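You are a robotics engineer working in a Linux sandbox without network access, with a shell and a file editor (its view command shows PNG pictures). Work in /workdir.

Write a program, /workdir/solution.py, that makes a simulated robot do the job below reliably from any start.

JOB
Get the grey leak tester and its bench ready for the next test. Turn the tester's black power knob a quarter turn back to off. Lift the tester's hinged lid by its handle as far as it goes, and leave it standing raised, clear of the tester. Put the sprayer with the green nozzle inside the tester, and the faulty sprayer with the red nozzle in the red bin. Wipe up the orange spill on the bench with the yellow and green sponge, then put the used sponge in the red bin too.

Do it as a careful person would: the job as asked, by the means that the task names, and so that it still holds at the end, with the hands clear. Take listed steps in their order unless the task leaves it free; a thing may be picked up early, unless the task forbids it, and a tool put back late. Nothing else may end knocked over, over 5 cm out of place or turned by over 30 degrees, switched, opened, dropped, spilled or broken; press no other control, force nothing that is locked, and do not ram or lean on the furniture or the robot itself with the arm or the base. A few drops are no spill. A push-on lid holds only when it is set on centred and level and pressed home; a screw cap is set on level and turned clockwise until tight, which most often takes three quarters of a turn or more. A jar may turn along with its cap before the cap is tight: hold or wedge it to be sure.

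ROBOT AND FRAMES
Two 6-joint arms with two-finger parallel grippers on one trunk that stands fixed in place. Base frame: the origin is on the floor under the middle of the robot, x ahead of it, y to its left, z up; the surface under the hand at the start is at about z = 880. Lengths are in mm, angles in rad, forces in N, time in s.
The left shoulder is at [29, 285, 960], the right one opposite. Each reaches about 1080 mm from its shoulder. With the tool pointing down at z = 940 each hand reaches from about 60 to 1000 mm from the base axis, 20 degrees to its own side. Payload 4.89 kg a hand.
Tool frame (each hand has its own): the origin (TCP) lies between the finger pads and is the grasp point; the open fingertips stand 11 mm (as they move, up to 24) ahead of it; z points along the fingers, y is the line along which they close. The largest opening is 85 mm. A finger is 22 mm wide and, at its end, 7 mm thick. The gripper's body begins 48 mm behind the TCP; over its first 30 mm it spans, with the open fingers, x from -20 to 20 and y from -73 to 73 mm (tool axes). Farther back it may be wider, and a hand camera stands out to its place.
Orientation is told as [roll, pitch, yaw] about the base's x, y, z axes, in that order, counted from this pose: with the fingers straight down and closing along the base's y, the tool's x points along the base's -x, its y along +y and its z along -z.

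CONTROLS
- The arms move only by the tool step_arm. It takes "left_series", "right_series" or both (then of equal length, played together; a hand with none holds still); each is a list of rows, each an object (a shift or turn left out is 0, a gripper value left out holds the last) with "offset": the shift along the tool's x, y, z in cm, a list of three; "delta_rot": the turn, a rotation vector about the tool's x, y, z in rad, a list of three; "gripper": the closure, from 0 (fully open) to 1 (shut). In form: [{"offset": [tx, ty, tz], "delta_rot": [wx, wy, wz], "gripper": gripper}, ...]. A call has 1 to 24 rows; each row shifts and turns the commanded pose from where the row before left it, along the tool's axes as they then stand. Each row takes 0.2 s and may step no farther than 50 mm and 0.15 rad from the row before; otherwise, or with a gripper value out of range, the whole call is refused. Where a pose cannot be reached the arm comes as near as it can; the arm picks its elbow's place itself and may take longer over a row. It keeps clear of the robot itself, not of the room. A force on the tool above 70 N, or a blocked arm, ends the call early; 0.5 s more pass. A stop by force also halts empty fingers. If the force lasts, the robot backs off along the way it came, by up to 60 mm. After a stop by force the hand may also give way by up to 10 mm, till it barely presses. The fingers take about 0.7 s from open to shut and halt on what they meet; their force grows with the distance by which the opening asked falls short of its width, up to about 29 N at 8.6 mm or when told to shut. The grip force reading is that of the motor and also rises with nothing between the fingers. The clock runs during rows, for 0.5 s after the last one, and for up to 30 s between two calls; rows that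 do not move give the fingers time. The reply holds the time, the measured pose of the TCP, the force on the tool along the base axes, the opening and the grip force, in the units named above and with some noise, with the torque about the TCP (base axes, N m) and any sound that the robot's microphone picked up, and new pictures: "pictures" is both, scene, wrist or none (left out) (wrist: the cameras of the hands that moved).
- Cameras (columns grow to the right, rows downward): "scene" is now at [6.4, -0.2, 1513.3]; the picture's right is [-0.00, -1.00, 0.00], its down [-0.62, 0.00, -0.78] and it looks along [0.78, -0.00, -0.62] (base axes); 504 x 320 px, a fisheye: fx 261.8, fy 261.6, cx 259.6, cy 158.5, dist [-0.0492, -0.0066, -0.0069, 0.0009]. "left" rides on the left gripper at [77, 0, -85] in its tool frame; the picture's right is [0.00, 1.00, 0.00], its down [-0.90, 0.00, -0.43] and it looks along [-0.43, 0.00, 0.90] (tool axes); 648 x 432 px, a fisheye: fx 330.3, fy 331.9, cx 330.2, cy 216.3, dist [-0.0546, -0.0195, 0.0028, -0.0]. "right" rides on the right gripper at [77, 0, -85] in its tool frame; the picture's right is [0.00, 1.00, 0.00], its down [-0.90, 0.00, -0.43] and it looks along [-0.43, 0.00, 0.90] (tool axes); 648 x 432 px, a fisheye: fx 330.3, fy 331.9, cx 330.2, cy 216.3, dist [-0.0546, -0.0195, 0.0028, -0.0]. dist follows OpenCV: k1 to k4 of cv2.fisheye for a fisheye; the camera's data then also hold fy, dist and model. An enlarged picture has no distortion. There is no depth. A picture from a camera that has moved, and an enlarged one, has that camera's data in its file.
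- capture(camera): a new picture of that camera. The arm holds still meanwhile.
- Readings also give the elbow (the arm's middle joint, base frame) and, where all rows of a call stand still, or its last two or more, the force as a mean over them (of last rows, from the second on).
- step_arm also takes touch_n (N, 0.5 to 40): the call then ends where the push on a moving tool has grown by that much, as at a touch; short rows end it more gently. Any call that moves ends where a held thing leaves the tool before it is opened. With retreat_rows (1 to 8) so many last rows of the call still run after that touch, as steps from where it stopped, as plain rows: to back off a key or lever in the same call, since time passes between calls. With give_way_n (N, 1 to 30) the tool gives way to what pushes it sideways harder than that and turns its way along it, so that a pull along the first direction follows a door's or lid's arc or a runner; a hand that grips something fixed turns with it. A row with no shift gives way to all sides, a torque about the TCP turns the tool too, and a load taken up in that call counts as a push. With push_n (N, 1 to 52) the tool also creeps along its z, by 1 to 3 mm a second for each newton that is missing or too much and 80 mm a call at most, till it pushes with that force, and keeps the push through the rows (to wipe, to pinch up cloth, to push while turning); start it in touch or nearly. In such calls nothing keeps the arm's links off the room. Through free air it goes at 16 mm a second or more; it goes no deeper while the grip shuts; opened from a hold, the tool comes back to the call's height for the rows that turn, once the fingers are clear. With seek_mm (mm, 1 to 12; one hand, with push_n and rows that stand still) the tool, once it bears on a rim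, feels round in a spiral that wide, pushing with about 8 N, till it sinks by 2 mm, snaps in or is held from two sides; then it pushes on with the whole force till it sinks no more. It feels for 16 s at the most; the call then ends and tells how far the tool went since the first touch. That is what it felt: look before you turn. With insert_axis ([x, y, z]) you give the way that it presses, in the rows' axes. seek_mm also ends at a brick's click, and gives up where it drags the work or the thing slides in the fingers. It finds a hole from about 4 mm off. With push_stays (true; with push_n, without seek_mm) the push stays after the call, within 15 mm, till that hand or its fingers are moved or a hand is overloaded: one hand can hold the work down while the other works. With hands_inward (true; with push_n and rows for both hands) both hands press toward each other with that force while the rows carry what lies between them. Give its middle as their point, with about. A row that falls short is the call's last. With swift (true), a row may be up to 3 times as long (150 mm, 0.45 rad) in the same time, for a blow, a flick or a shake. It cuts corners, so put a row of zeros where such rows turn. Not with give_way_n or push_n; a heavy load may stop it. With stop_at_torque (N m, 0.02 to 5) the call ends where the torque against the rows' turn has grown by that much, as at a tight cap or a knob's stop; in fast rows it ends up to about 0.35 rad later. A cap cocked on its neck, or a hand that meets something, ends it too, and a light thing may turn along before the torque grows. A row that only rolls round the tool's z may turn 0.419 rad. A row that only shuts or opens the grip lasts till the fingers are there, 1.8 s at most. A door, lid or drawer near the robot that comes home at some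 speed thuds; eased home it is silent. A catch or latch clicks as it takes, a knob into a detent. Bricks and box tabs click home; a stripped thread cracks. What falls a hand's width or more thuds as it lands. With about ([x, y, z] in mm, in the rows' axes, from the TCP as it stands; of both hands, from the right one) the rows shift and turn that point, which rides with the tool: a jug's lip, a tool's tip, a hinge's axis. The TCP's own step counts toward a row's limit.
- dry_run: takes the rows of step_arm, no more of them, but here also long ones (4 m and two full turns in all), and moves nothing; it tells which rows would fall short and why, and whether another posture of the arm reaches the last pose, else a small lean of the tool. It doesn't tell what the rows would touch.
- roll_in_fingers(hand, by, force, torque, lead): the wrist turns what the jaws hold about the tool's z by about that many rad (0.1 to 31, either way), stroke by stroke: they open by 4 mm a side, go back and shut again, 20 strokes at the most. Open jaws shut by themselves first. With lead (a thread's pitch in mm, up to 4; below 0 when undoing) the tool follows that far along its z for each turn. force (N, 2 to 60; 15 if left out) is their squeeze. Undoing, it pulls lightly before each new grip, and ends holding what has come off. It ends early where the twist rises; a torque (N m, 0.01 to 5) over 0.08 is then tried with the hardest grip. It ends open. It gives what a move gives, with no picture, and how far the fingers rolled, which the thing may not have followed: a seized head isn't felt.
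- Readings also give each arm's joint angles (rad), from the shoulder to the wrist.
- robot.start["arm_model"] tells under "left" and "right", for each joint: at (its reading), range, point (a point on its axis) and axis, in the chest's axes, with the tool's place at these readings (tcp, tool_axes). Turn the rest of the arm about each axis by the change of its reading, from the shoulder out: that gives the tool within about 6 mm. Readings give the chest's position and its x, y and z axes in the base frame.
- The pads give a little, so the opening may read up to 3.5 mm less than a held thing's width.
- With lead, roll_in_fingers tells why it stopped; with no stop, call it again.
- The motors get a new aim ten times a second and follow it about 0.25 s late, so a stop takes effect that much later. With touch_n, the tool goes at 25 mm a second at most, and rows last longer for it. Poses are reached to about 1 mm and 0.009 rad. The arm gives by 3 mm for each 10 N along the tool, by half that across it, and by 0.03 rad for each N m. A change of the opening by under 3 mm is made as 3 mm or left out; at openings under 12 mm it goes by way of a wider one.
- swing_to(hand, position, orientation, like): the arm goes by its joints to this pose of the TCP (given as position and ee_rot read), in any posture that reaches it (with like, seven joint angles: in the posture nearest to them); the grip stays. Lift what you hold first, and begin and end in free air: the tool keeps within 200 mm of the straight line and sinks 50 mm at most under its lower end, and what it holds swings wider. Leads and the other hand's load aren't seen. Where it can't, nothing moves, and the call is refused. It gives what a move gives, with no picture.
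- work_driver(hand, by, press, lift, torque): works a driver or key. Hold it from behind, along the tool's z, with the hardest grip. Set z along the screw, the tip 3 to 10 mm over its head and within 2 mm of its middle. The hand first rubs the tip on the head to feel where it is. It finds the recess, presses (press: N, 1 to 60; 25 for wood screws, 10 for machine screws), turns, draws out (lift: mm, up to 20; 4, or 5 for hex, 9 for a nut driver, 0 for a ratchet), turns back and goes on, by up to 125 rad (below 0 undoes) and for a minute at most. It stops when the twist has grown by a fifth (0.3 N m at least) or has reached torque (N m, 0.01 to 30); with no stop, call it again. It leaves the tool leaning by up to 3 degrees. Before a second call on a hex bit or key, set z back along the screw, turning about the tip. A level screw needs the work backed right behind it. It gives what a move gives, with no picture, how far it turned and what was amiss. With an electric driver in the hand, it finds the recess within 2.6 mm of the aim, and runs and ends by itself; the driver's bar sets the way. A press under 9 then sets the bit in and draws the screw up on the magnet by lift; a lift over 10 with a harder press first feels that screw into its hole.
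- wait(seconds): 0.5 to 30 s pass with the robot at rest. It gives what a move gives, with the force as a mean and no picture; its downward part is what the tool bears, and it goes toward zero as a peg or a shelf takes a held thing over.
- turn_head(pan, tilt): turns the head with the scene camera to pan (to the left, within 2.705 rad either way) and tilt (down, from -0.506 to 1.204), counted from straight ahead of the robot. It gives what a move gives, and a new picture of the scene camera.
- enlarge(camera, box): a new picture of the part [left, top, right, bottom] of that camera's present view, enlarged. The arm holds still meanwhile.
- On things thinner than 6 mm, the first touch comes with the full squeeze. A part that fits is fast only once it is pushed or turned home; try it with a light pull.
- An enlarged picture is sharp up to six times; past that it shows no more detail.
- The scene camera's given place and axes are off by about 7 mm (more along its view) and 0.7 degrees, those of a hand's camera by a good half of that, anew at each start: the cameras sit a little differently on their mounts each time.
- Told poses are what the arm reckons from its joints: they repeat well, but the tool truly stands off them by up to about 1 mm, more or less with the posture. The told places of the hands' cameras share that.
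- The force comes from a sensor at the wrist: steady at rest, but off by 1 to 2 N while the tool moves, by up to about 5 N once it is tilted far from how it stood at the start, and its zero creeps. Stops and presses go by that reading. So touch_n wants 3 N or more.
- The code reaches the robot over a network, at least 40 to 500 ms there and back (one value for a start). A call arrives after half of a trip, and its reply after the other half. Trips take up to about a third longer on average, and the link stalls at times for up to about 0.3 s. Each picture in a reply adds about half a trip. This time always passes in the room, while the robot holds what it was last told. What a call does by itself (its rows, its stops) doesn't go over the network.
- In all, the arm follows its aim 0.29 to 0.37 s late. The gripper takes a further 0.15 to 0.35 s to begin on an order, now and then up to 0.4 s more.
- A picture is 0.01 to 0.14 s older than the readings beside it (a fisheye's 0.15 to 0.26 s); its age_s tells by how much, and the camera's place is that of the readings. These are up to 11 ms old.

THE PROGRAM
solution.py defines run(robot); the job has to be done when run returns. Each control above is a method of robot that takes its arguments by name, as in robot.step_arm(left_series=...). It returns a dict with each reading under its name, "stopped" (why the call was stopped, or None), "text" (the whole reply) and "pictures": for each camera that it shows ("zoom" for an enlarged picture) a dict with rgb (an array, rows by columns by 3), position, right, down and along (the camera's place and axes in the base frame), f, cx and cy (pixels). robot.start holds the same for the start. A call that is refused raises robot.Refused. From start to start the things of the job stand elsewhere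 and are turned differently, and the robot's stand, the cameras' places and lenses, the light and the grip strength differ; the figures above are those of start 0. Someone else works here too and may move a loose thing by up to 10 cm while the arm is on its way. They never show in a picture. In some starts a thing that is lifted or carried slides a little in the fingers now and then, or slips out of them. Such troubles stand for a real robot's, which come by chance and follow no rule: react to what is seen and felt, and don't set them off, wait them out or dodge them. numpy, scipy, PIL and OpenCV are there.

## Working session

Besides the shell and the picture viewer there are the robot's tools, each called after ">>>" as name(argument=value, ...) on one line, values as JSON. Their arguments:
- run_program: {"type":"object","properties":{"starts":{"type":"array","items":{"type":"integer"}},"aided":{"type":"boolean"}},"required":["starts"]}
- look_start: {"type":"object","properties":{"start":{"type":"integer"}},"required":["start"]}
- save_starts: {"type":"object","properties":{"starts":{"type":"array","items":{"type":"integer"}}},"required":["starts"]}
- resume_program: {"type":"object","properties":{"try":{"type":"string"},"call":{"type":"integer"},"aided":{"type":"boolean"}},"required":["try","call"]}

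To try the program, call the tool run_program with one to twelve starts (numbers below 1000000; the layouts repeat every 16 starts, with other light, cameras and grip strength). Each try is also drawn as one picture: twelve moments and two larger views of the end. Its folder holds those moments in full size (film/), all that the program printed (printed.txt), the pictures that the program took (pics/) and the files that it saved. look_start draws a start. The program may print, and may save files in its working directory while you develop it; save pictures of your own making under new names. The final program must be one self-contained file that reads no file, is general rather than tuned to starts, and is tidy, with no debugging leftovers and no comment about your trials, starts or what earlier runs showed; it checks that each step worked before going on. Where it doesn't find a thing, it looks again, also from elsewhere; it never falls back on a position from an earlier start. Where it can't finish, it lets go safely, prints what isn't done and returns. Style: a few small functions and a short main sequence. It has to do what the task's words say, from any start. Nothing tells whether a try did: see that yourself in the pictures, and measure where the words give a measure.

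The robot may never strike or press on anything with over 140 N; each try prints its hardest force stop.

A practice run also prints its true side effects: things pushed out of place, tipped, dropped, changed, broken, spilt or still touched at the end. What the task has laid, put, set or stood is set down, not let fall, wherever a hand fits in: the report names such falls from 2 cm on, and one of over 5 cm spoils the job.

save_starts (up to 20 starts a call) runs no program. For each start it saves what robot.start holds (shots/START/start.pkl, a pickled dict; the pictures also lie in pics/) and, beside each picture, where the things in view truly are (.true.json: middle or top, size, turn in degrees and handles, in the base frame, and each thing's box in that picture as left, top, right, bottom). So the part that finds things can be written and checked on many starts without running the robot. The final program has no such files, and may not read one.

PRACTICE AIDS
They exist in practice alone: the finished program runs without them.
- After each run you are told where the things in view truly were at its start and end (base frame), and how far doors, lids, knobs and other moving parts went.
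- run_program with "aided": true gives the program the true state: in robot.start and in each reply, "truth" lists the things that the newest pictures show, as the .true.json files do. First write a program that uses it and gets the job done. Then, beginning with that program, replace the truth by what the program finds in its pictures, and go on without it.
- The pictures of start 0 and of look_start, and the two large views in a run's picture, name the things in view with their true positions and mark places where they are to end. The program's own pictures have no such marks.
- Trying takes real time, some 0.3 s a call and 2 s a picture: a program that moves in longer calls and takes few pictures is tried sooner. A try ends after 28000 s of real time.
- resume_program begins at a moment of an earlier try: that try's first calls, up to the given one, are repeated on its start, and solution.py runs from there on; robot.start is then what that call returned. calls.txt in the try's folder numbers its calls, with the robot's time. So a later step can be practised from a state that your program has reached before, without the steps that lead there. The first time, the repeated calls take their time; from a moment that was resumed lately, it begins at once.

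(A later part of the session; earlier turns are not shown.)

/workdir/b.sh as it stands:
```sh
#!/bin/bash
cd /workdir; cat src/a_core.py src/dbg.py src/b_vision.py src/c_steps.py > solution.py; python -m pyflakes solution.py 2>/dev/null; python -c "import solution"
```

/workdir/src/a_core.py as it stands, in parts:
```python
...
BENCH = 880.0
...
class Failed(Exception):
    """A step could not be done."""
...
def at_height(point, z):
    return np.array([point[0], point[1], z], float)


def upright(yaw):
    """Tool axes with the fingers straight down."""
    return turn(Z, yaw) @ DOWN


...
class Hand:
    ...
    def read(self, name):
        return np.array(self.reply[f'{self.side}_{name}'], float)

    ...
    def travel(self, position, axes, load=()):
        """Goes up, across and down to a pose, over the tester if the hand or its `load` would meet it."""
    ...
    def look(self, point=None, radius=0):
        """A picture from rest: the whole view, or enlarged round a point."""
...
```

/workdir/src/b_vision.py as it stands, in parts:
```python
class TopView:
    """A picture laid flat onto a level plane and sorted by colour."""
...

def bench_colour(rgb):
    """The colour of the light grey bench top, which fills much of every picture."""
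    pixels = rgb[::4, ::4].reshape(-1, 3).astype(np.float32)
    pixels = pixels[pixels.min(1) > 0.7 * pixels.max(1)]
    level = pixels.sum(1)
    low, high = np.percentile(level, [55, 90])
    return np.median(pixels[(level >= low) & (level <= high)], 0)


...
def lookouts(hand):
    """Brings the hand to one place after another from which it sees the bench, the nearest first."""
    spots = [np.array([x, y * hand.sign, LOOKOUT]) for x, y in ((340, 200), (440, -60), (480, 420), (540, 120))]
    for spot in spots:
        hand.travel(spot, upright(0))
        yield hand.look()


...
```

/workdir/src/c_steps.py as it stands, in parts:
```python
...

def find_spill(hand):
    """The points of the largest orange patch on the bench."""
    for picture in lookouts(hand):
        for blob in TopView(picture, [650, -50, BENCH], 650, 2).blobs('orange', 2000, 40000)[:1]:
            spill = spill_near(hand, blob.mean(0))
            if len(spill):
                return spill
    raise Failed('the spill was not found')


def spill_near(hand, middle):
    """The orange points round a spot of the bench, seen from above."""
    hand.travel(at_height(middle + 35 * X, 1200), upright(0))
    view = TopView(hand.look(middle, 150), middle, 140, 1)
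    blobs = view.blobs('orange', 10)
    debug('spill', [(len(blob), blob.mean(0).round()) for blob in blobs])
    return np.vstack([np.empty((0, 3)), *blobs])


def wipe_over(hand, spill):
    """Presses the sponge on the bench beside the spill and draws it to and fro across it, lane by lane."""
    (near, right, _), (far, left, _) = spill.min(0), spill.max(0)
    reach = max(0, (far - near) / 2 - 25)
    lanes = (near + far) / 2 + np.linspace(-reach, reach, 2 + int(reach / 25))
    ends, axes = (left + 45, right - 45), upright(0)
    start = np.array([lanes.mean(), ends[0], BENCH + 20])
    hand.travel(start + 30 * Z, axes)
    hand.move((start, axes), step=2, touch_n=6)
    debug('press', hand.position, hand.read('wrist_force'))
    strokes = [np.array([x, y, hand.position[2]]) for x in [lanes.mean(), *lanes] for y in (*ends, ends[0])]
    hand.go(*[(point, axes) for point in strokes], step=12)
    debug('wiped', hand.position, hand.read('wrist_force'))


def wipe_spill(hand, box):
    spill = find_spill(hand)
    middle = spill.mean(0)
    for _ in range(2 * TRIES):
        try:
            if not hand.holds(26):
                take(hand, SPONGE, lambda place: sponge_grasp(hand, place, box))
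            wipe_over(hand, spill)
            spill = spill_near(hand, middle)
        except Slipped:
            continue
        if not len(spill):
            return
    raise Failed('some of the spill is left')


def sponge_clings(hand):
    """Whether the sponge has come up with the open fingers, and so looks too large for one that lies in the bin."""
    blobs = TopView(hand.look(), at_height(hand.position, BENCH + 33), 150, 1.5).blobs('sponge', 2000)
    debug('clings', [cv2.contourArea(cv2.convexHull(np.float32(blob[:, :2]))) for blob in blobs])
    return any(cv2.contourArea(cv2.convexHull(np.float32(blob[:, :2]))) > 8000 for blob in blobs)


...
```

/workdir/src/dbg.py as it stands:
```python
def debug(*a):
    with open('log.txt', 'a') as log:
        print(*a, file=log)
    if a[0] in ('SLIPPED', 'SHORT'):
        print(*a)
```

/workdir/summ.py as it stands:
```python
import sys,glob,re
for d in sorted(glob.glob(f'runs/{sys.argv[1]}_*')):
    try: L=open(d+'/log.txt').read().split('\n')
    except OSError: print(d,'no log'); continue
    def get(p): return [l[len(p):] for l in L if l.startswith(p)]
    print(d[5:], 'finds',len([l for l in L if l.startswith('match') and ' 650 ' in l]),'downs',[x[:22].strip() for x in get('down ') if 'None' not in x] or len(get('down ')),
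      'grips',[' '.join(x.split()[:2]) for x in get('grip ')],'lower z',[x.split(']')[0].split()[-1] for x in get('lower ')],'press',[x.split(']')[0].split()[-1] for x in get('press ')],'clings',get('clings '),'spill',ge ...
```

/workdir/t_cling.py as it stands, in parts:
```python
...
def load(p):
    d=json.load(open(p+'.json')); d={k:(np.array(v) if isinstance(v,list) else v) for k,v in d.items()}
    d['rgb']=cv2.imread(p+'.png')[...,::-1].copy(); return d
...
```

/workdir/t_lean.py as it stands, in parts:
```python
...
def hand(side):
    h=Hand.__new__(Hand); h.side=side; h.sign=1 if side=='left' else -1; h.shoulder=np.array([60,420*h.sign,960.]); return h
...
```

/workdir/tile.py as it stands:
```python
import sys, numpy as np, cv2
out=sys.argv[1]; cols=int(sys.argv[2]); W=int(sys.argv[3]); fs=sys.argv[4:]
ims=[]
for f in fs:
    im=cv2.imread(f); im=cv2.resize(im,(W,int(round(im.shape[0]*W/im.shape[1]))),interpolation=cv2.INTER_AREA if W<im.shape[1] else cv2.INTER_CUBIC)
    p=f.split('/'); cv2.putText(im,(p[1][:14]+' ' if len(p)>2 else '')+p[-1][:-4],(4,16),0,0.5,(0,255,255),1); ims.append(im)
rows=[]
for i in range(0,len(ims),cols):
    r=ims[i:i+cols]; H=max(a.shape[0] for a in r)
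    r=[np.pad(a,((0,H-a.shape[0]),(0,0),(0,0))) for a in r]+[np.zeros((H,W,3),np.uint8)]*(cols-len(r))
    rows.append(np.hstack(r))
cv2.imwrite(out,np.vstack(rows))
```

>>> run_program(starts=[1008,2017,3010,4005,5012,6022,7031,8044,9005,10014,11023,12005])

```text
start 1008: the program ran to its end; ended at 359 s after 163 calls; force stops 0; side effects: none; picture: runs/034_start1008/film.png
truly, at the start (base frame, mm): tester power switch middle [598.0, 335.0, 944.0], turned to 90.0 degrees (shut 0.0, open 90.0); tester lid middle [755.0, 220.0, 1109.0], turned to -0.0 degrees (shut 0.0, open 100.0); green tipped sprayer middle [446.0, 61.0, 891.0], turned -95.0 degrees; red tipped sprayer middle [389.0, 325.0, 891.0], turned -90.0 degrees; red reject bin top [835.0, -150.0, 883.0], turned -90.0 degrees; sponge middle [706.0, -399.0, 896.0]
truly, at the end (base frame, mm): tester power switch middle [598.0, 335.0, 944.0], turned to 0.0 degrees (shut 0.0, open 90.0); tester lid middle [891.0, 220.0, 1233.0], turned to 100.0 degrees (shut 0.0, open 100.0); green tipped sprayer middle [783.0, 225.0, 943.0], turned -124.0 degrees; tester chamber top [758.0, 220.0, 932.0], turned -90.0 degrees; red tipped sprayer middle [835.0, -146.0, 895.0], turned 174.0 degrees; red reject bin top [834.0, -150.0, 883.0], turned -90.0 degrees; sponge middle [866.0, -159.0, 900.0]
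truly, parts that move: tester power switch turns from 0 (shut) to 90 (open) degrees: 90 at the start, -0 to 90 on the way, 0 at the end; tester lid turns from 0 (shut) to 100 (open) degrees: -0 at the start, -0 to 100 on the way, 100 at the end; sprayer trigger turns from 0 (shut) to 20 (open) degrees: -0 at the start, -0 to -0 on the way, -0 at the end; sprayer trigger turns from 0 (shut) to 20 (open) degrees: -0 at the start, -0 to -0 on the way, -0 at the end; sprayer trigger turns from 0 (shut) to 20 (open) degrees: -0 at the start, -0 to -0 on the way, -0 at the end; test button slides from 0 (shut) to 4 (open) mm: -0 at the start, -0 to -0 on the way, -0 at the end; top drawer slides from 0 (shut) to 420 (open) mm: 0 at the start, 0 to 0 on the way, 0 at the end; middle drawer slides from 0 (shut) to 420 (open) mm: 0 at the start, 0 to 0 on the way, 0 at the end

start 2017: the program ran to its end; ended at 362 s after 174 calls; force stops 0; side effects: sample sprayer was pushed out of place; stamp was pushed out of place; green bin was pushed out of place; sponge was laid on the spill, not wiped over it; picture: runs/034_start2017/film.png
truly, at the start (base frame, mm): tester power switch middle [648.0, 385.0, 944.0], turned to 90.0 degrees (shut 0.0, open 90.0); tester lid middle [805.0, 270.0, 1109.0], turned to -0.0 degrees (shut 0.0, open 100.0); green tipped sprayer middle [496.0, 111.0, 891.0], turned -95.0 degrees; red tipped sprayer middle [439.0, 375.0, 891.0], turned -90.0 degrees; red reject bin top [885.0, -100.0, 883.0], turned -90.0 degrees; sponge middle [465.0, -360.0, 896.0]
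truly, at the end (base frame, mm): tester power switch middle [648.0, 385.0, 944.0], turned to 0.0 degrees (shut 0.0, open 90.0); tester lid middle [941.0, 270.0, 1233.0], turned to 100.0 degrees (shut 0.0, open 100.0); green tipped sprayer middle [833.0, 277.0, 943.0], turned -123.0 degrees; tester chamber top [808.0, 270.0, 932.0], turned -90.0 degrees; red tipped sprayer middle [886.0, -95.0, 895.0], turned 175.0 degrees; red reject bin top [885.0, -98.0, 883.0], turned -90.0 degrees; sponge middle [942.0, -103.0, 914.0]
truly, parts that move: tester power switch turns from 0 (shut) to 90 (open) degrees: 90 at the start, -0 to 90 on the way, 0 at the end; tester lid turns from 0 (shut) to 100 (open) degrees: -0 at the start, -0 to 100 on the way, 100 at the end; sprayer trigger turns from 0 (shut) to 20 (open) degrees: -0 at the start, -0 to -0 on the way, -0 at the end; sprayer trigger turns from 0 (shut) to 20 (open) degrees: -0 at the start, -0 to -0 on the way, -0 at the end; test button slides from 0 (shut) to 4 (open) mm: -0 at the start, -0 to -0 on the way, -0 at the end; top drawer slides from 0 (shut) to 420 (open) mm: 0 at the start, 0 to 0 on the way, 0 at the end; sprayer trigger turns from 0 (shut) to 20 (open) degrees: -0 at the start, -0 to -0 on the way, -0 at the end; middle drawer slides from 0 (shut) to 420 (open) mm: 0 at the start, 0 to 0 on the way, 0 at the end

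start 3010: the program ran to its end; ended at 332 s after 163 calls; force stops 0; side effects: none; picture: runs/034_start3010/film.png
truly, at the start (base frame, mm): tester power switch middle [498.0, 385.0, 944.0], turned to 90.0 degrees (shut 0.0, open 90.0); tester lid middle [655.0, 270.0, 1109.0], turned to -0.0 degrees (shut 0.0, open 100.0); green tipped sprayer middle [346.0, 111.0, 891.0], turned -95.0 degrees; tester chamber top [658.0, 270.0, 932.0], turned -90.0 degrees; red tipped sprayer middle [289.0, 375.0, 891.0], turned -90.0 degrees; red reject bin top [735.0, -100.0, 883.0], turned -90.0 degrees; sponge middle [504.0, -344.0, 896.0]
truly, at the end (base frame, mm): tester power switch middle [498.0, 385.0, 944.0], turned to 0.1 degrees (shut 0.0, open 90.0); tester lid middle [791.0, 270.0, 1233.0], turned to 100.0 degrees (shut 0.0, open 100.0); green tipped sprayer middle [682.0, 276.0, 943.0], turned -124.0 degrees; tester chamber top [658.0, 270.0, 932.0], turned -90.0 degrees; red tipped sprayer middle [733.0, -96.0, 895.0], turned 174.0 degrees; red reject bin top [733.0, -100.0, 883.0], turned -90.0 degrees; sponge middle [765.0, -108.0, 900.0]
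truly, parts that move: tester power switch turns from 0 (shut) to 90 (open) degrees: 90 at the start, -0 to 90 on the way, 0.1 at the end; tester lid turns from 0 (shut) to 100 (open) degrees: -0 at the start, -0 to 100 on the way, 100 at the end; test button slides from 0 (shut) to 4 (open) mm: -0 at the start, -0 to -0 on the way, -0 at the end; sprayer trigger turns from 0 (shut) to 20 (open) degrees: -0 at the start, -0 to -0 on the way, -0 at the end; sprayer trigger turns from 0 (shut) to 20 (open) degrees: -0 at the start, -0 to -0 on the way, -0 at the end; sprayer trigger turns from 0 (shut) to 20 (open) degrees: -0 at the start, -0 to -0 on the way, -0 at the end; top drawer slides from 0 (shut) to 420 (open) mm: 0 at the start, 0 to 0 on the way, 0 at the end; middle drawer slides from 0 (shut) to 420 (open) mm: 0 at the start, 0 to 0 on the way, 0 at the end

start 4005: the program ran to its end; ended at 326 s after 172 calls; force stops 0; side effects: none; picture: runs/034_start4005/film.png
truly, at the start (base frame, mm): tester power switch middle [598.0, 385.0, 944.0], turned to 90.0 degrees (shut 0.0, open 90.0); tester lid middle [755.0, 270.0, 1109.0], turned to -0.0 degrees (shut 0.0, open 100.0); green tipped sprayer middle [446.0, 111.0, 891.0], turned -95.0 degrees; red tipped sprayer middle [389.0, 375.0, 891.0], turned -90.0 degrees; red reject bin top [835.0, -100.0, 883.0], turned -90.0 degrees; sponge middle [654.0, -51.0, 896.0]
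truly, at the end (base frame, mm): tester power switch middle [598.0, 385.0, 944.0], turned to 0.0 degrees (shut 0.0, open 90.0); tester lid middle [891.0, 270.0, 1233.0], turned to 100.0 degrees (shut 0.0, open 100.0); green tipped sprayer middle [784.0, 278.0, 943.0], turned -124.0 degrees; tester chamber top [757.0, 270.0, 932.0], turned -90.0 degrees; red tipped sprayer middle [836.0, -97.0, 894.0], turned 175.0 degrees; red reject bin top [833.0, -99.0, 883.0], turned -90.0 degrees; sponge middle [865.0, -107.0, 904.0]
truly, parts that move: tester power switch turns from 0 (shut) to 90 (open) degrees: 90 at the start, -0 to 90 on the way, 0 at the end; tester lid turns from 0 (shut) to 100 (open) degrees: -0 at the start, -0 to 100 on the way, 100 at the end; sprayer trigger turns from 0 (shut) to 20 (open) degrees: -0 at the start, -0 to -0 on the way, -0 at the end; sprayer trigger turns from 0 (shut) to 20 (open) degrees: -0 at the start, -0 to -0 on the way, -0 at the end; test button slides from 0 (shut) to 4 (open) mm: -0 at the start, -0 to -0 on the way, -0 at the end; top drawer slides from 0 (shut) to 420 (open) mm: 0 at the start, 0 to 0 on the way, 0 at the end; sprayer trigger turns from 0 (shut) to 20 (open) degrees: -0 at the start, -0 to -0 on the way, -0 at the end; middle drawer slides from 0 (shut) to 420 (open) mm: 0 at the start, 0 to 0 on the way, 0 at the end

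start 5012: the program ran to its end; ended at 301 s after 167 calls; force stops 0; side effects: none; picture: runs/034_start5012/film.png
truly, at the start (base frame, mm): tester power switch middle [648.0, 335.0, 944.0], turned to 90.0 degrees (shut 0.0, open 90.0); tester lid middle [805.0, 220.0, 1109.0], turned to -0.0 degrees (shut 0.0, open 100.0); green tipped sprayer middle [496.0, 61.0, 891.0], turned -95.0 degrees; red tipped sprayer middle [439.0, 325.0, 891.0], turned -90.0 degrees; red reject bin top [885.0, -150.0, 883.0], turned -90.0 degrees; sponge middle [611.0, -496.0, 896.0]
truly, at the end (base frame, mm): tester power switch middle [648.0, 335.0, 944.0], turned to 0.0 degrees (shut 0.0, open 90.0); tester lid middle [941.0, 220.0, 1233.0], turned to 100.0 degrees (shut 0.0, open 100.0); green tipped sprayer middle [835.0, 226.0, 943.0], turned -125.0 degrees; tester chamber top [808.0, 220.0, 932.0], turned -90.0 degrees; red tipped sprayer middle [886.0, -150.0, 894.0], turned 174.0 degrees; red reject bin top [883.0, -150.0, 883.0], turned -90.0 degrees; sponge middle [915.0, -158.0, 905.0]
truly, parts that move: tester power switch turns from 0 (shut) to 90 (open) degrees: 90 at the start, -0 to 90 on the way, 0 at the end; tester lid turns from 0 (shut) to 100 (open) degrees: -0 at the start, -0 to 100 on the way, 100 at the end; sprayer trigger turns from 0 (shut) to 20 (open) degrees: -0 at the start, -0 to -0 on the way, -0 at the end; sprayer trigger turns from 0 (shut) to 20 (open) degrees: -0 at the start, -0 to -0 on the way, -0 at the end; test button slides from 0 (shut) to 4 (open) mm: -0 at the start, -0 to -0 on the way, -0 at the end; top drawer slides from 0 (shut) to 420 (open) mm: 0 at the start, 0 to 0 on the way,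 0 at the end; sprayer trigger turns from 0 (shut) to 20 (open) degrees: -0 at the start, -0 to -0 on the way, -0 at the end; middle drawer slides from 0 (shut) to 420 (open) mm: 0 at the start, 0 to 0 on the way, 0 at the end

start 6022: the program ran to its end; ended at 315 s after 164 calls; force stops 0; side effects: none; picture: runs/034_start6022/film.png
truly, at the start (base frame, mm): tester power switch middle [598.0, 335.0, 944.0], turned to 90.0 degrees (shut 0.0, open 90.0); tester lid middle [755.0, 220.0, 1109.0], turned to -0.0 degrees (shut 0.0, open 100.0); green tipped sprayer middle [446.0, 61.0, 891.0], turned -95.0 degrees; red tipped sprayer middle [389.0, 325.0, 891.0], turned -90.0 degrees; red reject bin top [835.0, -150.0, 883.0], turned -90.0 degrees; sponge middle [505.0, -357.0, 896.0]
truly, at the end (base frame, mm): tester power switch middle [598.0, 335.0, 944.0], turned to 0.0 degrees (shut 0.0, open 90.0); tester lid middle [891.0, 220.0, 1233.0], turned to 100.0 degrees (shut 0.0, open 100.0); green tipped sprayer middle [783.0, 223.0, 943.0], turned -124.0 degrees; tester chamber top [758.0, 220.0, 932.0], turned -90.0 degrees; red tipped sprayer middle [835.0, -150.0, 894.0], turned 173.0 degrees; red reject bin top [833.0, -150.0, 883.0], turned -90.0 degrees; sponge middle [866.0, -159.0, 905.0]
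truly, parts that move: tester power switch turns from 0 (shut) to 90 (open) degrees: 90 at the start, -0 to 90 on the way, 0 at the end; tester lid turns from 0 (shut) to 100 (open) degrees: -0 at the start, -0 to 100 on the way, 100 at the end; sprayer trigger turns from 0 (shut) to 20 (open) degrees: -0 at the start, -0 to -0 on the way, -0 at the end; sprayer trigger turns from 0 (shut) to 20 (open) degrees: -0 at the start, -0 to -0 on the way, -0 at the end; sprayer trigger turns from 0 (shut) to 20 (open) degrees: -0 at the start, -0 to -0 on the way, -0 at the end; test button slides from 0 (shut) to 4 (open) mm: -0 at the start, -0 to -0 on the way, -0 at the end; top drawer slides from 0 (shut) to 420 (open) mm: 0 at the start, 0 to 0 on the way, 0 at the end; middle drawer slides from 0 (shut) to 420 (open) mm: 0 at the start, 0 to 0 on the way, 0 at the end

start 7031: the program ran to its end; ended at 315 s after 166 calls; force stops 0; side effects: none; picture: runs/034_start7031/film.png
truly, at the start (base frame, mm): tester power switch middle [648.0, 335.0, 944.0], turned to 90.0 degrees (shut 0.0, open 90.0); tester lid middle [805.0, 220.0, 1109.0], turned to -0.0 degrees (shut 0.0, open 100.0); green tipped sprayer middle [496.0, 61.0, 891.0], turned -95.0 degrees; red tipped sprayer middle [439.0, 325.0, 891.0], turned -90.0 degrees; red reject bin top [885.0, -150.0, 883.0], turned -90.0 degrees; sponge middle [592.0, -443.0, 896.0]
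truly, at the end (base frame, mm): tester power switch middle [648.0, 335.0, 944.0], turned to -0.0 degrees (shut 0.0, open 90.0); tester lid middle [941.0, 220.0, 1233.0], turned to 100.0 degrees (shut 0.0, open 100.0); green tipped sprayer middle [833.0, 227.0, 943.0], turned -124.0 degrees; tester chamber top [808.0, 220.0, 932.0], turned -90.0 degrees; red tipped sprayer middle [884.0, -151.0, 894.0], turned 173.0 degrees; red reject bin top [883.0, -149.0, 883.0], turned -90.0 degrees; sponge middle [917.0, -158.0, 905.0]
truly, parts that move: tester power switch turns from 0 (shut) to 90 (open) degrees: 90 at the start, -0 to 90 on the way, -0 at the end; tester lid turns from 0 (shut) to 100 (open) degrees: -0 at the start, -0 to 100 on the way, 100 at the end; sprayer trigger turns from 0 (shut) to 20 (open) degrees: -0 at the start, -0 to -0 on the way, -0 at the end; sprayer trigger turns from 0 (shut) to 20 (open) degrees: -0 at the start, -0 to -0 on the way, -0 at the end; test button slides from 0 (shut) to 4 (open) mm: -0 at the start, -0 to -0 on the way, -0 at the end; top drawer slides from 0 (shut) to 420 (open) mm: 0 at the start, 0 to 0 on the way, 0 at the end; sprayer trigger turns from 0 (shut) to 20 (open) degrees: -0 at the start, -0 to -0 on the way, -0 at the end; middle drawer slides from 0 (shut) to 420 (open) mm: 0 at the start, 0 to 0 on the way, 0 at the end

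start 8044: the program ran to its end; ended at 369 s after 178 calls; force stops 0; side effects: none; picture: runs/034_start8044/film.png
truly, at the start (base frame, mm): tester power switch middle [648.0, 285.0, 944.0], turned to 90.0 degrees (shut 0.0, open 90.0); tester lid middle [805.0, 170.0, 1109.0], turned to -0.0 degrees (shut 0.0, open 100.0); green tipped sprayer middle [496.0, 11.0, 891.0], turned -95.0 degrees; red tipped sprayer middle [439.0, 275.0, 891.0], turned -90.0 degrees; red reject bin top [885.0, -200.0, 883.0], turned -90.0 degrees; sponge middle [765.0, -441.0, 896.0]
truly, at the end (base frame, mm): tester power switch middle [648.0, 285.0, 944.0], turned to 0.0 degrees (shut 0.0, open 90.0); tester lid middle [941.0, 170.0, 1233.0], turned to 100.0 degrees (shut 0.0, open 100.0); green tipped sprayer middle [835.0, 177.0, 943.0], turned -124.0 degrees; tester chamber top [808.0, 170.0, 932.0], turned -90.0 degrees; red tipped sprayer middle [886.0, -195.0, 894.0], turned 173.0 degrees; red reject bin top [885.0, -200.0, 883.0], turned -90.0 degrees; sponge middle [918.0, -206.0, 904.0]
truly, parts that move: tester power switch turns from 0 (shut) to 90 (open) degrees: 90 at the start, -0 to 90 on the way, 0 at the end; tester lid turns from 0 (shut) to 100 (open) degrees: -0 at the start, -0 to 100 on the way, 100 at the end; sprayer trigger turns from 0 (shut) to 20 (open) degrees: -0 at the start, -0 to -0 on the way, -0 at the end; sprayer trigger turns from 0 (shut) to 20 (open) degrees: -0 at the start, -0 to -0 on the way, -0 at the end; sprayer trigger turns from 0 (shut) to 20 (open) degrees: -0 at the start, -0 to -0 on the way, -0 at the end; test button slides from 0 (shut) to 4 (open) mm: -0 at the start, -0 to -0 on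 the way, -0 at the end; top drawer slides from 0 (shut) to 420 (open) mm: 0 at the start, 0 to 0 on the way, 0 at the end; middle drawer slides from 0 (shut) to 420 (open) mm: 0 at the start, 0 to 0 on the way, 0 at the end

start 9005: the program ran to its end; ended at 318 s after 166 calls; force stops 0; side effects: none; picture: runs/034_start9005/film.png
truly, at the start (base frame, mm): tester power switch middle [598.0, 385.0, 944.0], turned to 90.0 degrees (shut 0.0, open 90.0); tester lid middle [755.0, 270.0, 1109.0], turned to -0.0 degrees (shut 0.0, open 100.0); green tipped sprayer middle [446.0, 111.0, 891.0], turned -95.0 degrees; red tipped sprayer middle [389.0, 375.0, 891.0], turned -90.0 degrees; red reject bin top [835.0, -100.0, 883.0], turned -90.0 degrees; sponge middle [686.0, -322.0, 896.0]
truly, at the end (base frame, mm): tester power switch middle [598.0, 385.0, 944.0], turned to 0.0 degrees (shut 0.0, open 90.0); tester lid middle [891.0, 270.0, 1233.0], turned to 100.0 degrees (shut 0.0, open 100.0); green tipped sprayer middle [782.0, 277.0, 943.0], turned -123.0 degrees; tester chamber top [758.0, 270.0, 932.0], turned -90.0 degrees; red tipped sprayer middle [834.0, -96.0, 895.0], turned 174.0 degrees; red reject bin top [833.0, -100.0, 883.0], turned -90.0 degrees; sponge middle [864.0, -109.0, 900.0]
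truly, parts that move: tester power switch turns from 0 (shut) to 90 (open) degrees: 90 at the start, -0 to 90 on the way, 0 at the end; tester lid turns from 0 (shut) to 100 (open) degrees: -0 at the start, -0 to 100 on the way, 100 at the end; sprayer trigger turns from 0 (shut) to 20 (open) degrees: -0 at the start, -0 to -0 on the way, -0 at the end; sprayer trigger turns from 0 (shut) to 20 (open) degrees: -0 at the start, -0 to -0 on the way, -0 at the end; test button slides from 0 (shut) to 4 (open) mm: -0 at the start, -0 to -0 on the way, -0 at the end; top drawer slides from 0 (shut) to 420 (open) mm: 0 at the start, 0 to 0 on the way, 0 at the end; sprayer trigger turns from 0 (shut) to 20 (open) degrees: -0 at the start, -0 to -0 on the way, -0 at the end; middle drawer slides from 0 (shut) to 420 (open) mm: 0 at the start, 0 to 0 on the way, 0 at the end

start 10014: the program ran to its end; ended at 314 s after 178 calls; force stops 0; side effects: none; picture: runs/034_start10014/film.png
truly, at the start (base frame, mm): tester power switch middle [598.0, 285.0, 944.0], turned to 90.0 degrees (shut 0.0, open 90.0); tester lid middle [755.0, 170.0, 1109.0], turned to -0.0 degrees (shut 0.0, open 100.0); green tipped sprayer middle [446.0, 11.0, 891.0], turned -95.0 degrees; red tipped sprayer middle [389.0, 275.0, 891.0], turned -90.0 degrees; red reject bin top [835.0, -200.0, 883.0], turned -90.0 degrees; sponge middle [642.0, -489.0, 896.0]
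truly, at the end (base frame, mm): tester power switch middle [598.0, 285.0, 944.0], turned to -0.0 degrees (shut 0.0, open 90.0); tester lid middle [891.0, 170.0, 1233.0], turned to 100.0 degrees (shut 0.0, open 100.0); green tipped sprayer middle [784.0, 178.0, 943.0], turned -124.0 degrees; tester chamber top [758.0, 170.0, 932.0], turned -90.0 degrees; red tipped sprayer middle [835.0, -199.0, 894.0], turned 173.0 degrees; red reject bin top [833.0, -200.0, 883.0], turned -90.0 degrees; sponge middle [864.0, -208.0, 905.0]
truly, parts that move: tester power switch turns from 0 (shut) to 90 (open) degrees: 90 at the start, -0 to 90 on the way, -0 at the end; tester lid turns from 0 (shut) to 100 (open) degrees: -0 at the start, -0 to 100 on the way, 100 at the end; sprayer trigger turns from 0 (shut) to 20 (open) degrees: -0 at the start, -0 to -0 on the way, -0 at the end; sprayer trigger turns from 0 (shut) to 20 (open) degrees: -0 at the start, -0 to -0 on the way, -0 at the end; sprayer trigger turns from 0 (shut) to 20 (open) degrees: -0 at the start, -0 to -0 on the way, -0 at the end; test button slides from 0 (shut) to 4 (open) mm: -0 at the start, -0 to -0 on the way, -0 at the end; top drawer slides from 0 (shut) to 420 (open) mm: 0 at the start, 0 to 0 on the way, 0 at the end; middle drawer slides from 0 (shut) to 420 (open) mm: 0 at the start, 0 to 0 on the way, 0 at the end

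start 11023: the program ran to its end; ended at 304 s after 166 calls; force stops 0; side effects: none; picture: runs/034_start11023/film.png
truly, at the start (base frame, mm): tester power switch middle [648.0, 335.0, 944.0], turned to 90.0 degrees (shut 0.0, open 90.0); tester lid middle [805.0, 220.0, 1109.0], turned to -0.0 degrees (shut 0.0, open 100.0); green tipped sprayer middle [496.0, 61.0, 891.0], turned -95.0 degrees; red tipped sprayer middle [439.0, 325.0, 891.0], turned -90.0 degrees; red reject bin top [885.0, -150.0, 883.0], turned -90.0 degrees; sponge middle [675.0, -207.0, 896.0]
truly, at the end (base frame, mm): tester power switch middle [648.0, 335.0, 944.0], turned to 0.0 degrees (shut 0.0, open 90.0); tester lid middle [941.0, 220.0, 1233.0], turned to 100.0 degrees (shut 0.0, open 100.0); green tipped sprayer middle [834.0, 228.0, 943.0], turned -124.0 degrees; tester chamber top [808.0, 220.0, 932.0], turned -90.0 degrees; red tipped sprayer middle [888.0, -152.0, 894.0], turned 171.0 degrees; red reject bin top [887.0, -150.0, 883.0], turned -90.0 degrees; sponge middle [921.0, -159.0, 905.0]
truly, parts that move: tester power switch turns from 0 (shut) to 90 (open) degrees: 90 at the start, -0 to 90 on the way, 0 at the end; tester lid turns from 0 (shut) to 100 (open) degrees: -0 at the start, -0 to 100 on the way, 100 at the end; sprayer trigger turns from 0 (shut) to 20 (open) degrees: -0 at the start, -0 to -0 on the way, -0 at the end; sprayer trigger turns from 0 (shut) to 20 (open) degrees: -0 at the start, -0 to -0 on the way, -0 at the end; test button slides from 0 (shut) to 4 (open) mm: -0 at the start, -0 to -0 on the way, -0 at the end; top drawer slides from 0 (shut) to 420 (open) mm: 0 at the start, 0 to 0 on the way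, 0 at the end; sprayer trigger turns from 0 (shut) to 20 (open) degrees: -0 at the start, -0 to -0 on the way, -0 at the end; middle drawer slides from 0 (shut) to 420 (open) mm: 0 at the start, 0 to 0 on the way, 0 at the end

start 12005: the program ran to its end; ended at 309 s after 164 calls; force stops 0; side effects: none; picture: runs/034_start12005/film.png
truly, at the start (base frame, mm): tester power switch middle [598.0, 385.0, 944.0], turned to 90.0 degrees (shut 0.0, open 90.0); tester lid middle [755.0, 270.0, 1109.0], turned to -0.0 degrees (shut 0.0, open 100.0); green tipped sprayer middle [446.0, 111.0, 891.0], turned -95.0 degrees; red tipped sprayer middle [389.0, 375.0, 891.0], turned -90.0 degrees; red reject bin top [835.0, -100.0, 883.0], turned -90.0 degrees; sponge middle [654.0, -51.0, 896.0]
truly, at the end (base frame, mm): tester power switch middle [598.0, 385.0, 944.0], turned to -0.0 degrees (shut 0.0, open 90.0); tester lid middle [891.0, 270.0, 1233.0], turned to 100.0 degrees (shut 0.0, open 100.0); green tipped sprayer middle [781.0, 276.0, 943.0], turned -123.0 degrees; tester chamber top [758.0, 270.0, 932.0], turned -90.0 degrees; red tipped sprayer middle [834.0, -98.0, 894.0], turned 172.0 degrees; red reject bin top [834.0, -100.0, 883.0], turned -90.0 degrees; sponge middle [867.0, -108.0, 904.0]
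truly, parts that move: tester power switch turns from 0 (shut) to 90 (open) degrees: 90 at the start, -0 to 90 on the way, -0 at the end; tester lid turns from 0 (shut) to 100 (open) degrees: -0 at the start, -0 to 100 on the way, 100 at the end; sprayer trigger turns from 0 (shut) to 20 (open) degrees: -0 at the start, -0 to -0 on the way, -0 at the end; sprayer trigger turns from 0 (shut) to 20 (open) degrees: -0 at the start, -0 to -0 on the way, -0 at the end; test button slides from 0 (shut) to 4 (open) mm: -0 at the start, -0 to -0 on the way, -0 at the end; top drawer slides from 0 (shut) to 420 (open) mm: 0 at the start, 0 to 0 on the way, 0 at the end; sprayer trigger turns from 0 (shut) to 20 (open) degrees: -0 at the start, -0 to -0 on the way, -0 at the end; middle drawer slides from 0 (shut) to 420 (open) mm: 0 at the start, 0 to 0 on the way, 0 at the end
```

```bash
cd /workdir && python summ.py 034; tail -22 runs/034_start2017/log.txt | cut -c1-250; R=runs/034_start2017/pics; python tile.py v/t.png 4 400 $(ls $R/*.png | tail -12)
```

```text
034_start10014 finds 6 downs 3 grips ['30.3 40.8', '30.7 40.8', '40.3 9.2'] lower z ['0.2', '0.7', '2.7'] press ['909.7'] clings ['[6115.499313354492]'] spill ['[]'] knobs 1 lid ['68']
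034_start1008 finds 5 downs 3 grips ['30.4 43.2', '30.8 43.0', '40.2 8.5'] lower z ['0.8', '-1.2', '3.6'] press ['910.'] clings ['[5500.124530792236]'] spill ['[]'] knobs 1 lid ['68']
034_start11023 finds 5 downs 3 grips ['30.5 38.1', '30.5 37.8', '40.3 9.8'] lower z ['0.2', '-1.4', '3.1'] press ['909.3'] clings ['[6439.5]'] spill ['[]'] knobs 1 lid ['66']
034_start12005 finds 5 downs 3 grips ['30.4 22.2', '30.7 22.5', '41.6 9.0'] lower z ['-0.7', '-0.8', '2.'] press ['909.'] clings ['[6372.0004806518555]'] spill ['[]'] knobs 1 lid ['70']
034_start2017 finds 6 downs 3 grips ['30.4 42.3', '30.8 42.9', '39.5 9.8'] lower z ['0.7', '-2.', '24.5', '10.1'] press ['909.4', '909.1'] clings ['[7285.5]'] spill ['[(1006, array([ 722., -673.,  880.]))]', '[]'] knobs 1 lid ['66']
034_start3010 finds 5 downs 3 grips ['30.4 33.8', '30.4 33.8', '39.7 10.1'] lower z ['0.7', '-3.', '2.1'] press ['909.5'] clings ['[5491.125]'] spill ['[]'] knobs 1 lid ['78']
034_start4005 finds 5 downs 3 grips ['30.8 39.9', '30.4 39.7', '49.7 6.0'] lower z ['0.9', '-2.', '1.8'] press ['908.2'] clings ['[6169.5]'] spill ['[]'] knobs 1 lid ['70']
034_start5012 finds 5 downs 3 grips ['30.4 32.0', '30.4 32.6', '39.7 9.1'] lower z ['1.1', '-2.7', '4.1', '2.5'] press ['909.9'] clings ['[6368.625]'] spill ['[]'] knobs 1 lid ['64']
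034_start6022 finds 5 downs 3 grips ['30.3 30.5', '30.3 30.8', '40.7 10.0'] lower z ['0.9', '-2.5', '2.6'] press ['909.3'] clings ['[6307.875]'] spill ['[]'] knobs 1 lid ['68']
034_start7031 finds 5 downs 3 grips ['30.8 24.6', '30.4 24.7', '40.0 9.6'] lower z ['1.1', '-4.3', '2.8'] press ['909.7'] clings ['[6555.375503540039]'] spill ['[]'] knobs 1 lid ['66']
034_start8044 finds 6 downs 3 grips ['30.4 32.9', '30.8 32.6', '40.8 9.3'] lower z ['3.1', '-1.4', '2.6'] press ['909.5'] clings ['[5645.25]'] spill ['[]'] knobs 1 lid ['64']
034_start9005 finds 6 downs 3 grips ['30.4 19.6', '30.4 20.5', '41.5 9.6'] lower z ['0.6', '-1.9', '3.2'] press ['909.3'] clings ['[5375.25]'] spill ['[]'] knobs 1 lid ['70']
bin below 0.96 [ 883.1 -102.7  880.     0.     1. ]
lower [ 1.3  0.3 -2. ] [ 0.2  1.  -0.9] [-0.14  0.   -0.04] 30.8
bin below 0.98 [ 883.9 -101.9  880.    -0.     1. ]
shows pale [-32.] [2583.0]
spill [(2075, array([ 721., -548.,  880.]))]
match sponge 650 [0.98, 0.79, 0.75, 0.6] [461.4, -358.0, 880.0, 58.4, 1.0]
match sponge 135.0 [0.97] [464.4, -357.7, 880.0, 58.9, 1.0]
match sponge 135.0 [0.98] [463.7, -362.0, 880.0, 59.5, 1.0]
down [0. 0. 0.] None
grip 39.5 9.8 266.7
press [ 722.4 -470.4  909.4] [-0.1  0.2  3.1]
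wiped [ 721.62127108 -470.57328145  909.4       ] [-0.6 -1.6  3.3]
spill [(1006, array([ 722., -673.,  880.]))]
press [ 722.9 -612.1  909.1] [0.  1.8 2.8]
wiped [ 722.17741565 -611.56653446  909.1       ] [ 0.  -1.7  3.4]
spill []
bin below 0.95 [885.6 -99.3 880.   -0.    1. ]
lower [-0.5 -0.5 24.5] [-0.1  0.3  1.5] [-0.14  0.04  0.04] 39.1
lower [-0.   0.6 10.1] [0.5 0.6 1.1] [-0.11  0.08  0.  ] 39.5
clings [7285.5]
bin below 0.94 [ 885.6 -100.2  880.    -0.     1. ]
shows sponge [-56.] [5004.0]
```

View /workdir/v/t.png

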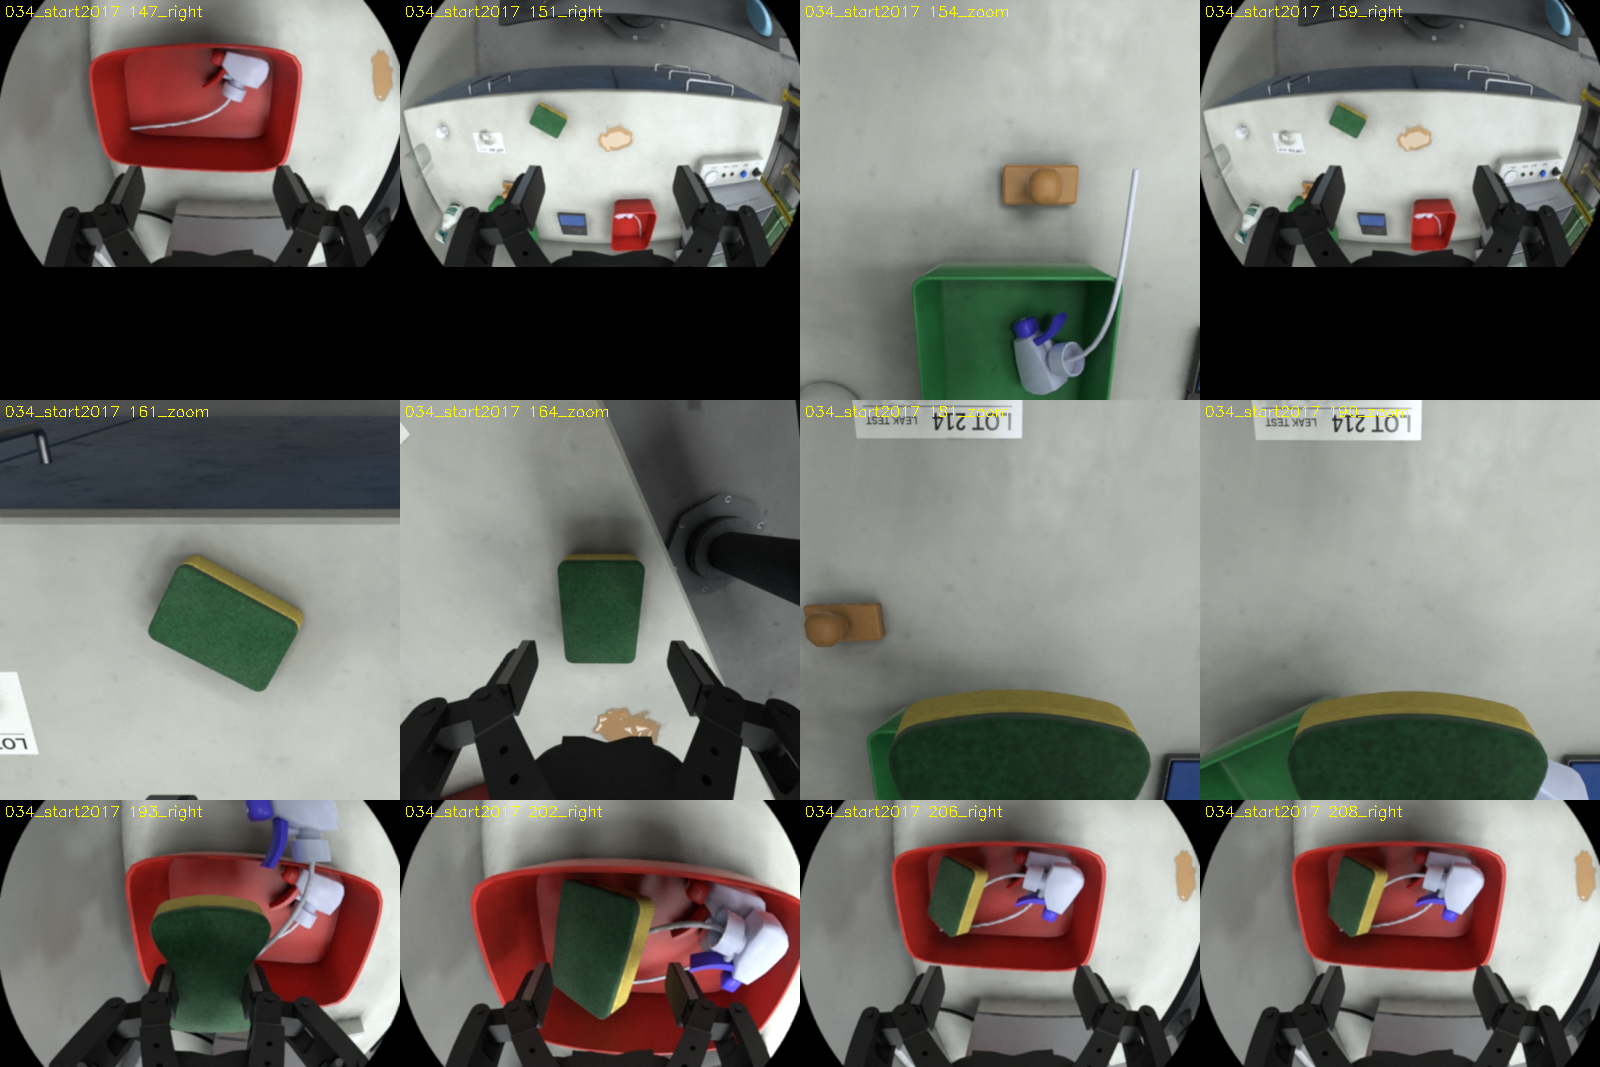

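```bash
cd /workdir && python - <<'EOF'
def sub(path, old, new):
    s = open(path).read()
    assert s.count(old) == 1, (path, old, s.count(old))
    open(path, 'w').write(s.replace(old, new))
b,c='src/b_vision.py','src/c_steps.py'
sub(b,'''def bench_colour(rgb):''','''def hull(points):
    """The convex outline of points on a level plane."""
    return cv2.convexHull(np.float32(points[:, :2]))


def bench_colour(rgb):''')
s=open(c).read()
i,j=s.index('def find_spill(hand):'), s.index('def wipe_over(')
s=s[:i]+'''def find_spill(hand):
    """The points of a large orange patch that lies flat on the bench, and so keeps its outline from two viewpoints."""
    for picture in lookouts(hand):
        outlines = map(hull, TopView(picture, [650, -50, BENCH], 650, 2).blobs('orange', 300))
        for outline in sorted(outlines, key=cv2.contourArea, reverse=True)[:2]:
            area = cv2.contourArea(outline)
            spill = spill_within(hand, outline) if 3000 < area < 40000 else []
            if len(spill):
                shared, _ = cv2.intersectConvexConvex(outline, hull(spill))
                debug('flat', area, cv2.contourArea(hull(spill)), shared)
                if shared > 0.8 * max(area, cv2.contourArea(hull(spill))):
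                    return spill
    raise Failed('the spill was not found')


def spill_within(hand, outline):
    """The orange points in and next to an outline on the bench, seen from above."""
    middle = at_height(outline.mean((0, 1)), BENCH)
    hand.travel(at_height(middle + 35 * X, 1200), upright(0))
    blobs = TopView(hand.look(middle, 150), middle, 140, 1).blobs('orange', 10)
    debug('spill', [(len(blob), blob.mean(0).round()) for blob in blobs])
    blobs = [blob for blob in blobs if cv2.pointPolygonTest(outline, blob.mean(0)[:2].tolist(), True) > -20]
    return np.vstack([np.empty((0, 3)), *blobs])


'''+s[j:]
open(c,'w').write(s)
sub(c,"    middle = spill.mean(0)\n","    outline = hull(spill)\n")
sub(c,"spill = spill_near(hand, middle)","spill = spill_within(hand, outline)")
sub(c,'''    debug('clings', [cv2.contourArea(cv2.convexHull(np.float32(blob[:, :2]))) for blob in blobs])
    return any(cv2.contourArea(cv2.convexHull(np.float32(blob[:, :2]))) > 8000 for blob in blobs)
''','''    debug('clings', [round(cv2.contourArea(hull(blob))) for blob in blobs])
    return any(cv2.contourArea(hull(blob)) > 8000 for blob in blobs)
''')
EOF
./b.sh; cat > t_spill.py <<'EOF'
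import glob,json,numpy as np,solution as S,vis,cv2
S.debug=lambda *a:None
for run in sorted(glob.glob('runs/034_*')+glob.glob('runs/028_*')+glob.glob('runs/019_*')):
    fs=sorted(glob.glob(run+'/pics/*.png'))
    for f,g in zip(fs,fs[1:]):
        if not(f.endswith('right.png') and g.endswith('zoom.png')): continue
        p=vis.load(f); q=vis.load(g)
        if p['position'][2]<1390 or abs(q['position'][2]-1285)>10: continue
        outs=sorted(map(S.hull,S.TopView(p,[650,-50,880],650,2).blobs('orange',300)),key=cv2.contourArea,reverse=True)[:3]
        mid=vis.hit(q,np.array(q['rgb'].shape[:2][::-1])/2,880)
        blobs=S.TopView(q,mid,140,1).blobs('orange',10)
        res=[]
        for o in outs:
            bs=[b for b in blobs if cv2.pointPolygonTest(o,b.mean(0)[:2].tolist(),True)>-20]
            a=cv2.contourArea(o); r=(round(a),o.mean((0,1)).round().tolist())
            if bs:
                h=S.hull(np.vstack(bs)); r+=(round(cv2.contourArea(h)),round(cv2.intersectConvexConvex(o,h)[0]/max(a,cv2.contourArea(h)),2))
            res.append(r)
        print(f[5:],res)
EOF
python t_spill.py
```

```text
019_start33/pics/151_right.png [(5812, [532.0, -174.0], 6574, 0.88)]
019_start34/pics/157_right.png [(5720, [378.0, -170.0], 6292, 0.91), (4306, [596.0, -571.0])]
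019_start35/pics/145_right.png [(5322, [579.0, -221.0], 6176, 0.85), (2700, [794.0, -629.0])]
019_start43/pics/143_right.png [(3884, [589.0, -182.0], 6554, 0.59), (984, [552.0, -178.0], 6554, 0.15)]
019_start44/pics/145_right.png [(5776, [533.0, -268.0], 6360, 0.91), (4054, [734.0, -657.0])]
028_start51/pics/150_right.png [(5674, [580.0, -217.0], 6411, 0.88), (4352, [824.0, -631.0])]
028_start52/pics/147_right.png [(5752, [526.0, -219.0], 6432, 0.88), (5288, [747.0, -630.0])]
028_start53/pics/151_right.png [(5658, [477.0, -173.0], 6288, 0.89), (4930, [697.0, -572.0])]
028_start54/pics/146_right.png [(5462, [481.0, -218.0], 6661, 0.81), (4728, [695.0, -615.0])]
028_start55/pics/146_right.png [(5762, [532.0, -219.0], 6409, 0.9), (5226, [763.0, -628.0])]
028_start56/pics/144_right.png [(5658, [579.0, -227.0], 6312, 0.9), (924, [792.0, -639.0])]
028_start57/pics/151_right.png [(5706, [582.0, -229.0], 6489, 0.86)]
028_start58/pics/144_right.png [(5982, [483.0, -214.0], 6494, 0.92), (5140, [708.0, -626.0])]
028_start59/pics/150_right.png [(5516, [573.0, -162.0], 6446, 0.86)]
028_start61/pics/146_right.png [(5568, [476.0, -169.0], 6202, 0.89), (4056, [690.0, -573.0])]
028_start62/pics/156_right.png [(5914, [482.0, -271.0], 6568, 0.9), (3476, [684.0, -656.0])]
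028_start63/pics/148_right.png [(5468, [525.0, -224.0], 6180, 0.87), (4890, [744.0, -625.0])]
034_start10014/pics/150_right.png [(5696, [472.0, -271.0], 6286, 0.88), (3714, [667.0, -658.0])]
034_start1008/pics/148_right.png [(5734, [479.0, -224.0], 6215, 0.91), (4960, [696.0, -618.0])]
034_start11023/pics/148_right.png [(5826, [528.0, -225.0], 6457, 0.89), (3826, [761.0, -657.0])]
034_start12005/pics/147_right.png [(5984, [484.0, -168.0], 6561, 0.91), (4948, [706.0, -580.0])]
034_start2017/pics/151_right.png [(5446, [529.0, -161.0]), (3352, [755.0, -573.0], 2006, 0.26)]
034_start3010/pics/147_right.png [(6018, [387.0, -166.0], 6522, 0.92), (4474, [601.0, -573.0])]
034_start4005/pics/152_right.png [(5688, [481.0, -165.0], 6353, 0.89), (4762, [706.0, -563.0])]
034_start5012/pics/148_right.png [(5584, [522.0, -216.0], 6338, 0.88), (4746, [744.0, -621.0])]
034_start6022/pics/145_right.png [(5544, [483.0, -220.0], 6718, 0.83), (4908, [704.0, -626.0])]
034_start7031/pics/148_right.png [(5956, [540.0, -216.0], 6453, 0.92), (5488, [760.0, -620.0])]
034_start8044/pics/151_right.png [(5668, [525.0, -263.0], 6150, 0.9), (4478, [733.0, -656.0])]
034_start9005/pics/150_right.png [(5748, [484.0, -163.0], 6225, 0.92), (4998, [704.0, -560.0])]
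```

```bash
cd /workdir && sed -i 's/shared > 0.8 \* max/shared > 0.7 * max/' src/c_steps.py && ./b.sh; tail -14 runs/034_start4005/log.txt | cut -c1-250; R=runs/034_start4005/pics; python tile.py v/t.png 3 480 $(ls $R/*.png | tail -6); tail -32 runs/034_start4005/calls.txt | head -12 | tr '\n' ';'
```

```text
match sponge 650 [0.98, 0.76] [651.8, -48.6, 880.0, 86.7, 1.0]
match sponge 135.0 [0.97] [655.6, -46.0, 880.0, 85.6, 1.0]
match sponge 135.0 [0.99] [652.2, -52.9, 880.0, 86.0, 1.0]
match sponge 135.0 [0.99] [652.4, -52.4, 880.0, 86.5, 1.0]
down [0. 0. 0.] None
grip 49.7 6.0 255.8
press [482.  -73.1 908.2] [-0.7  0.4  3. ]
wiped [498.13961606 -73.89528796 908.2       ] [ 0.  -0.9  3.1]
spill []
bin below 0.97 [ 832.4 -100.6  880.     0.     1. ]
lower [0.9 0.4 1.8] [-0.3  0.3  1.8] [-0.04 -0.05 -0.01] 39.2
clings [6169.5]
bin below 0.97 [ 830.7 -100.6  880.    -0.     1. ]
shows sponge [-63.] [6788.25]
141 248.2 s step_arm;142 253.5 s step_arm;143 255.8 s step_arm;144 258.1 s step_arm;145 262.2 s step_arm;146 265.8 s step_arm;147 271.5 s step_arm;148 277.1 s step_arm;149 282.8 s step_arm;150 288.4 s step_arm;151 290.4 s step_arm;152 293.3 s step_arm;
```

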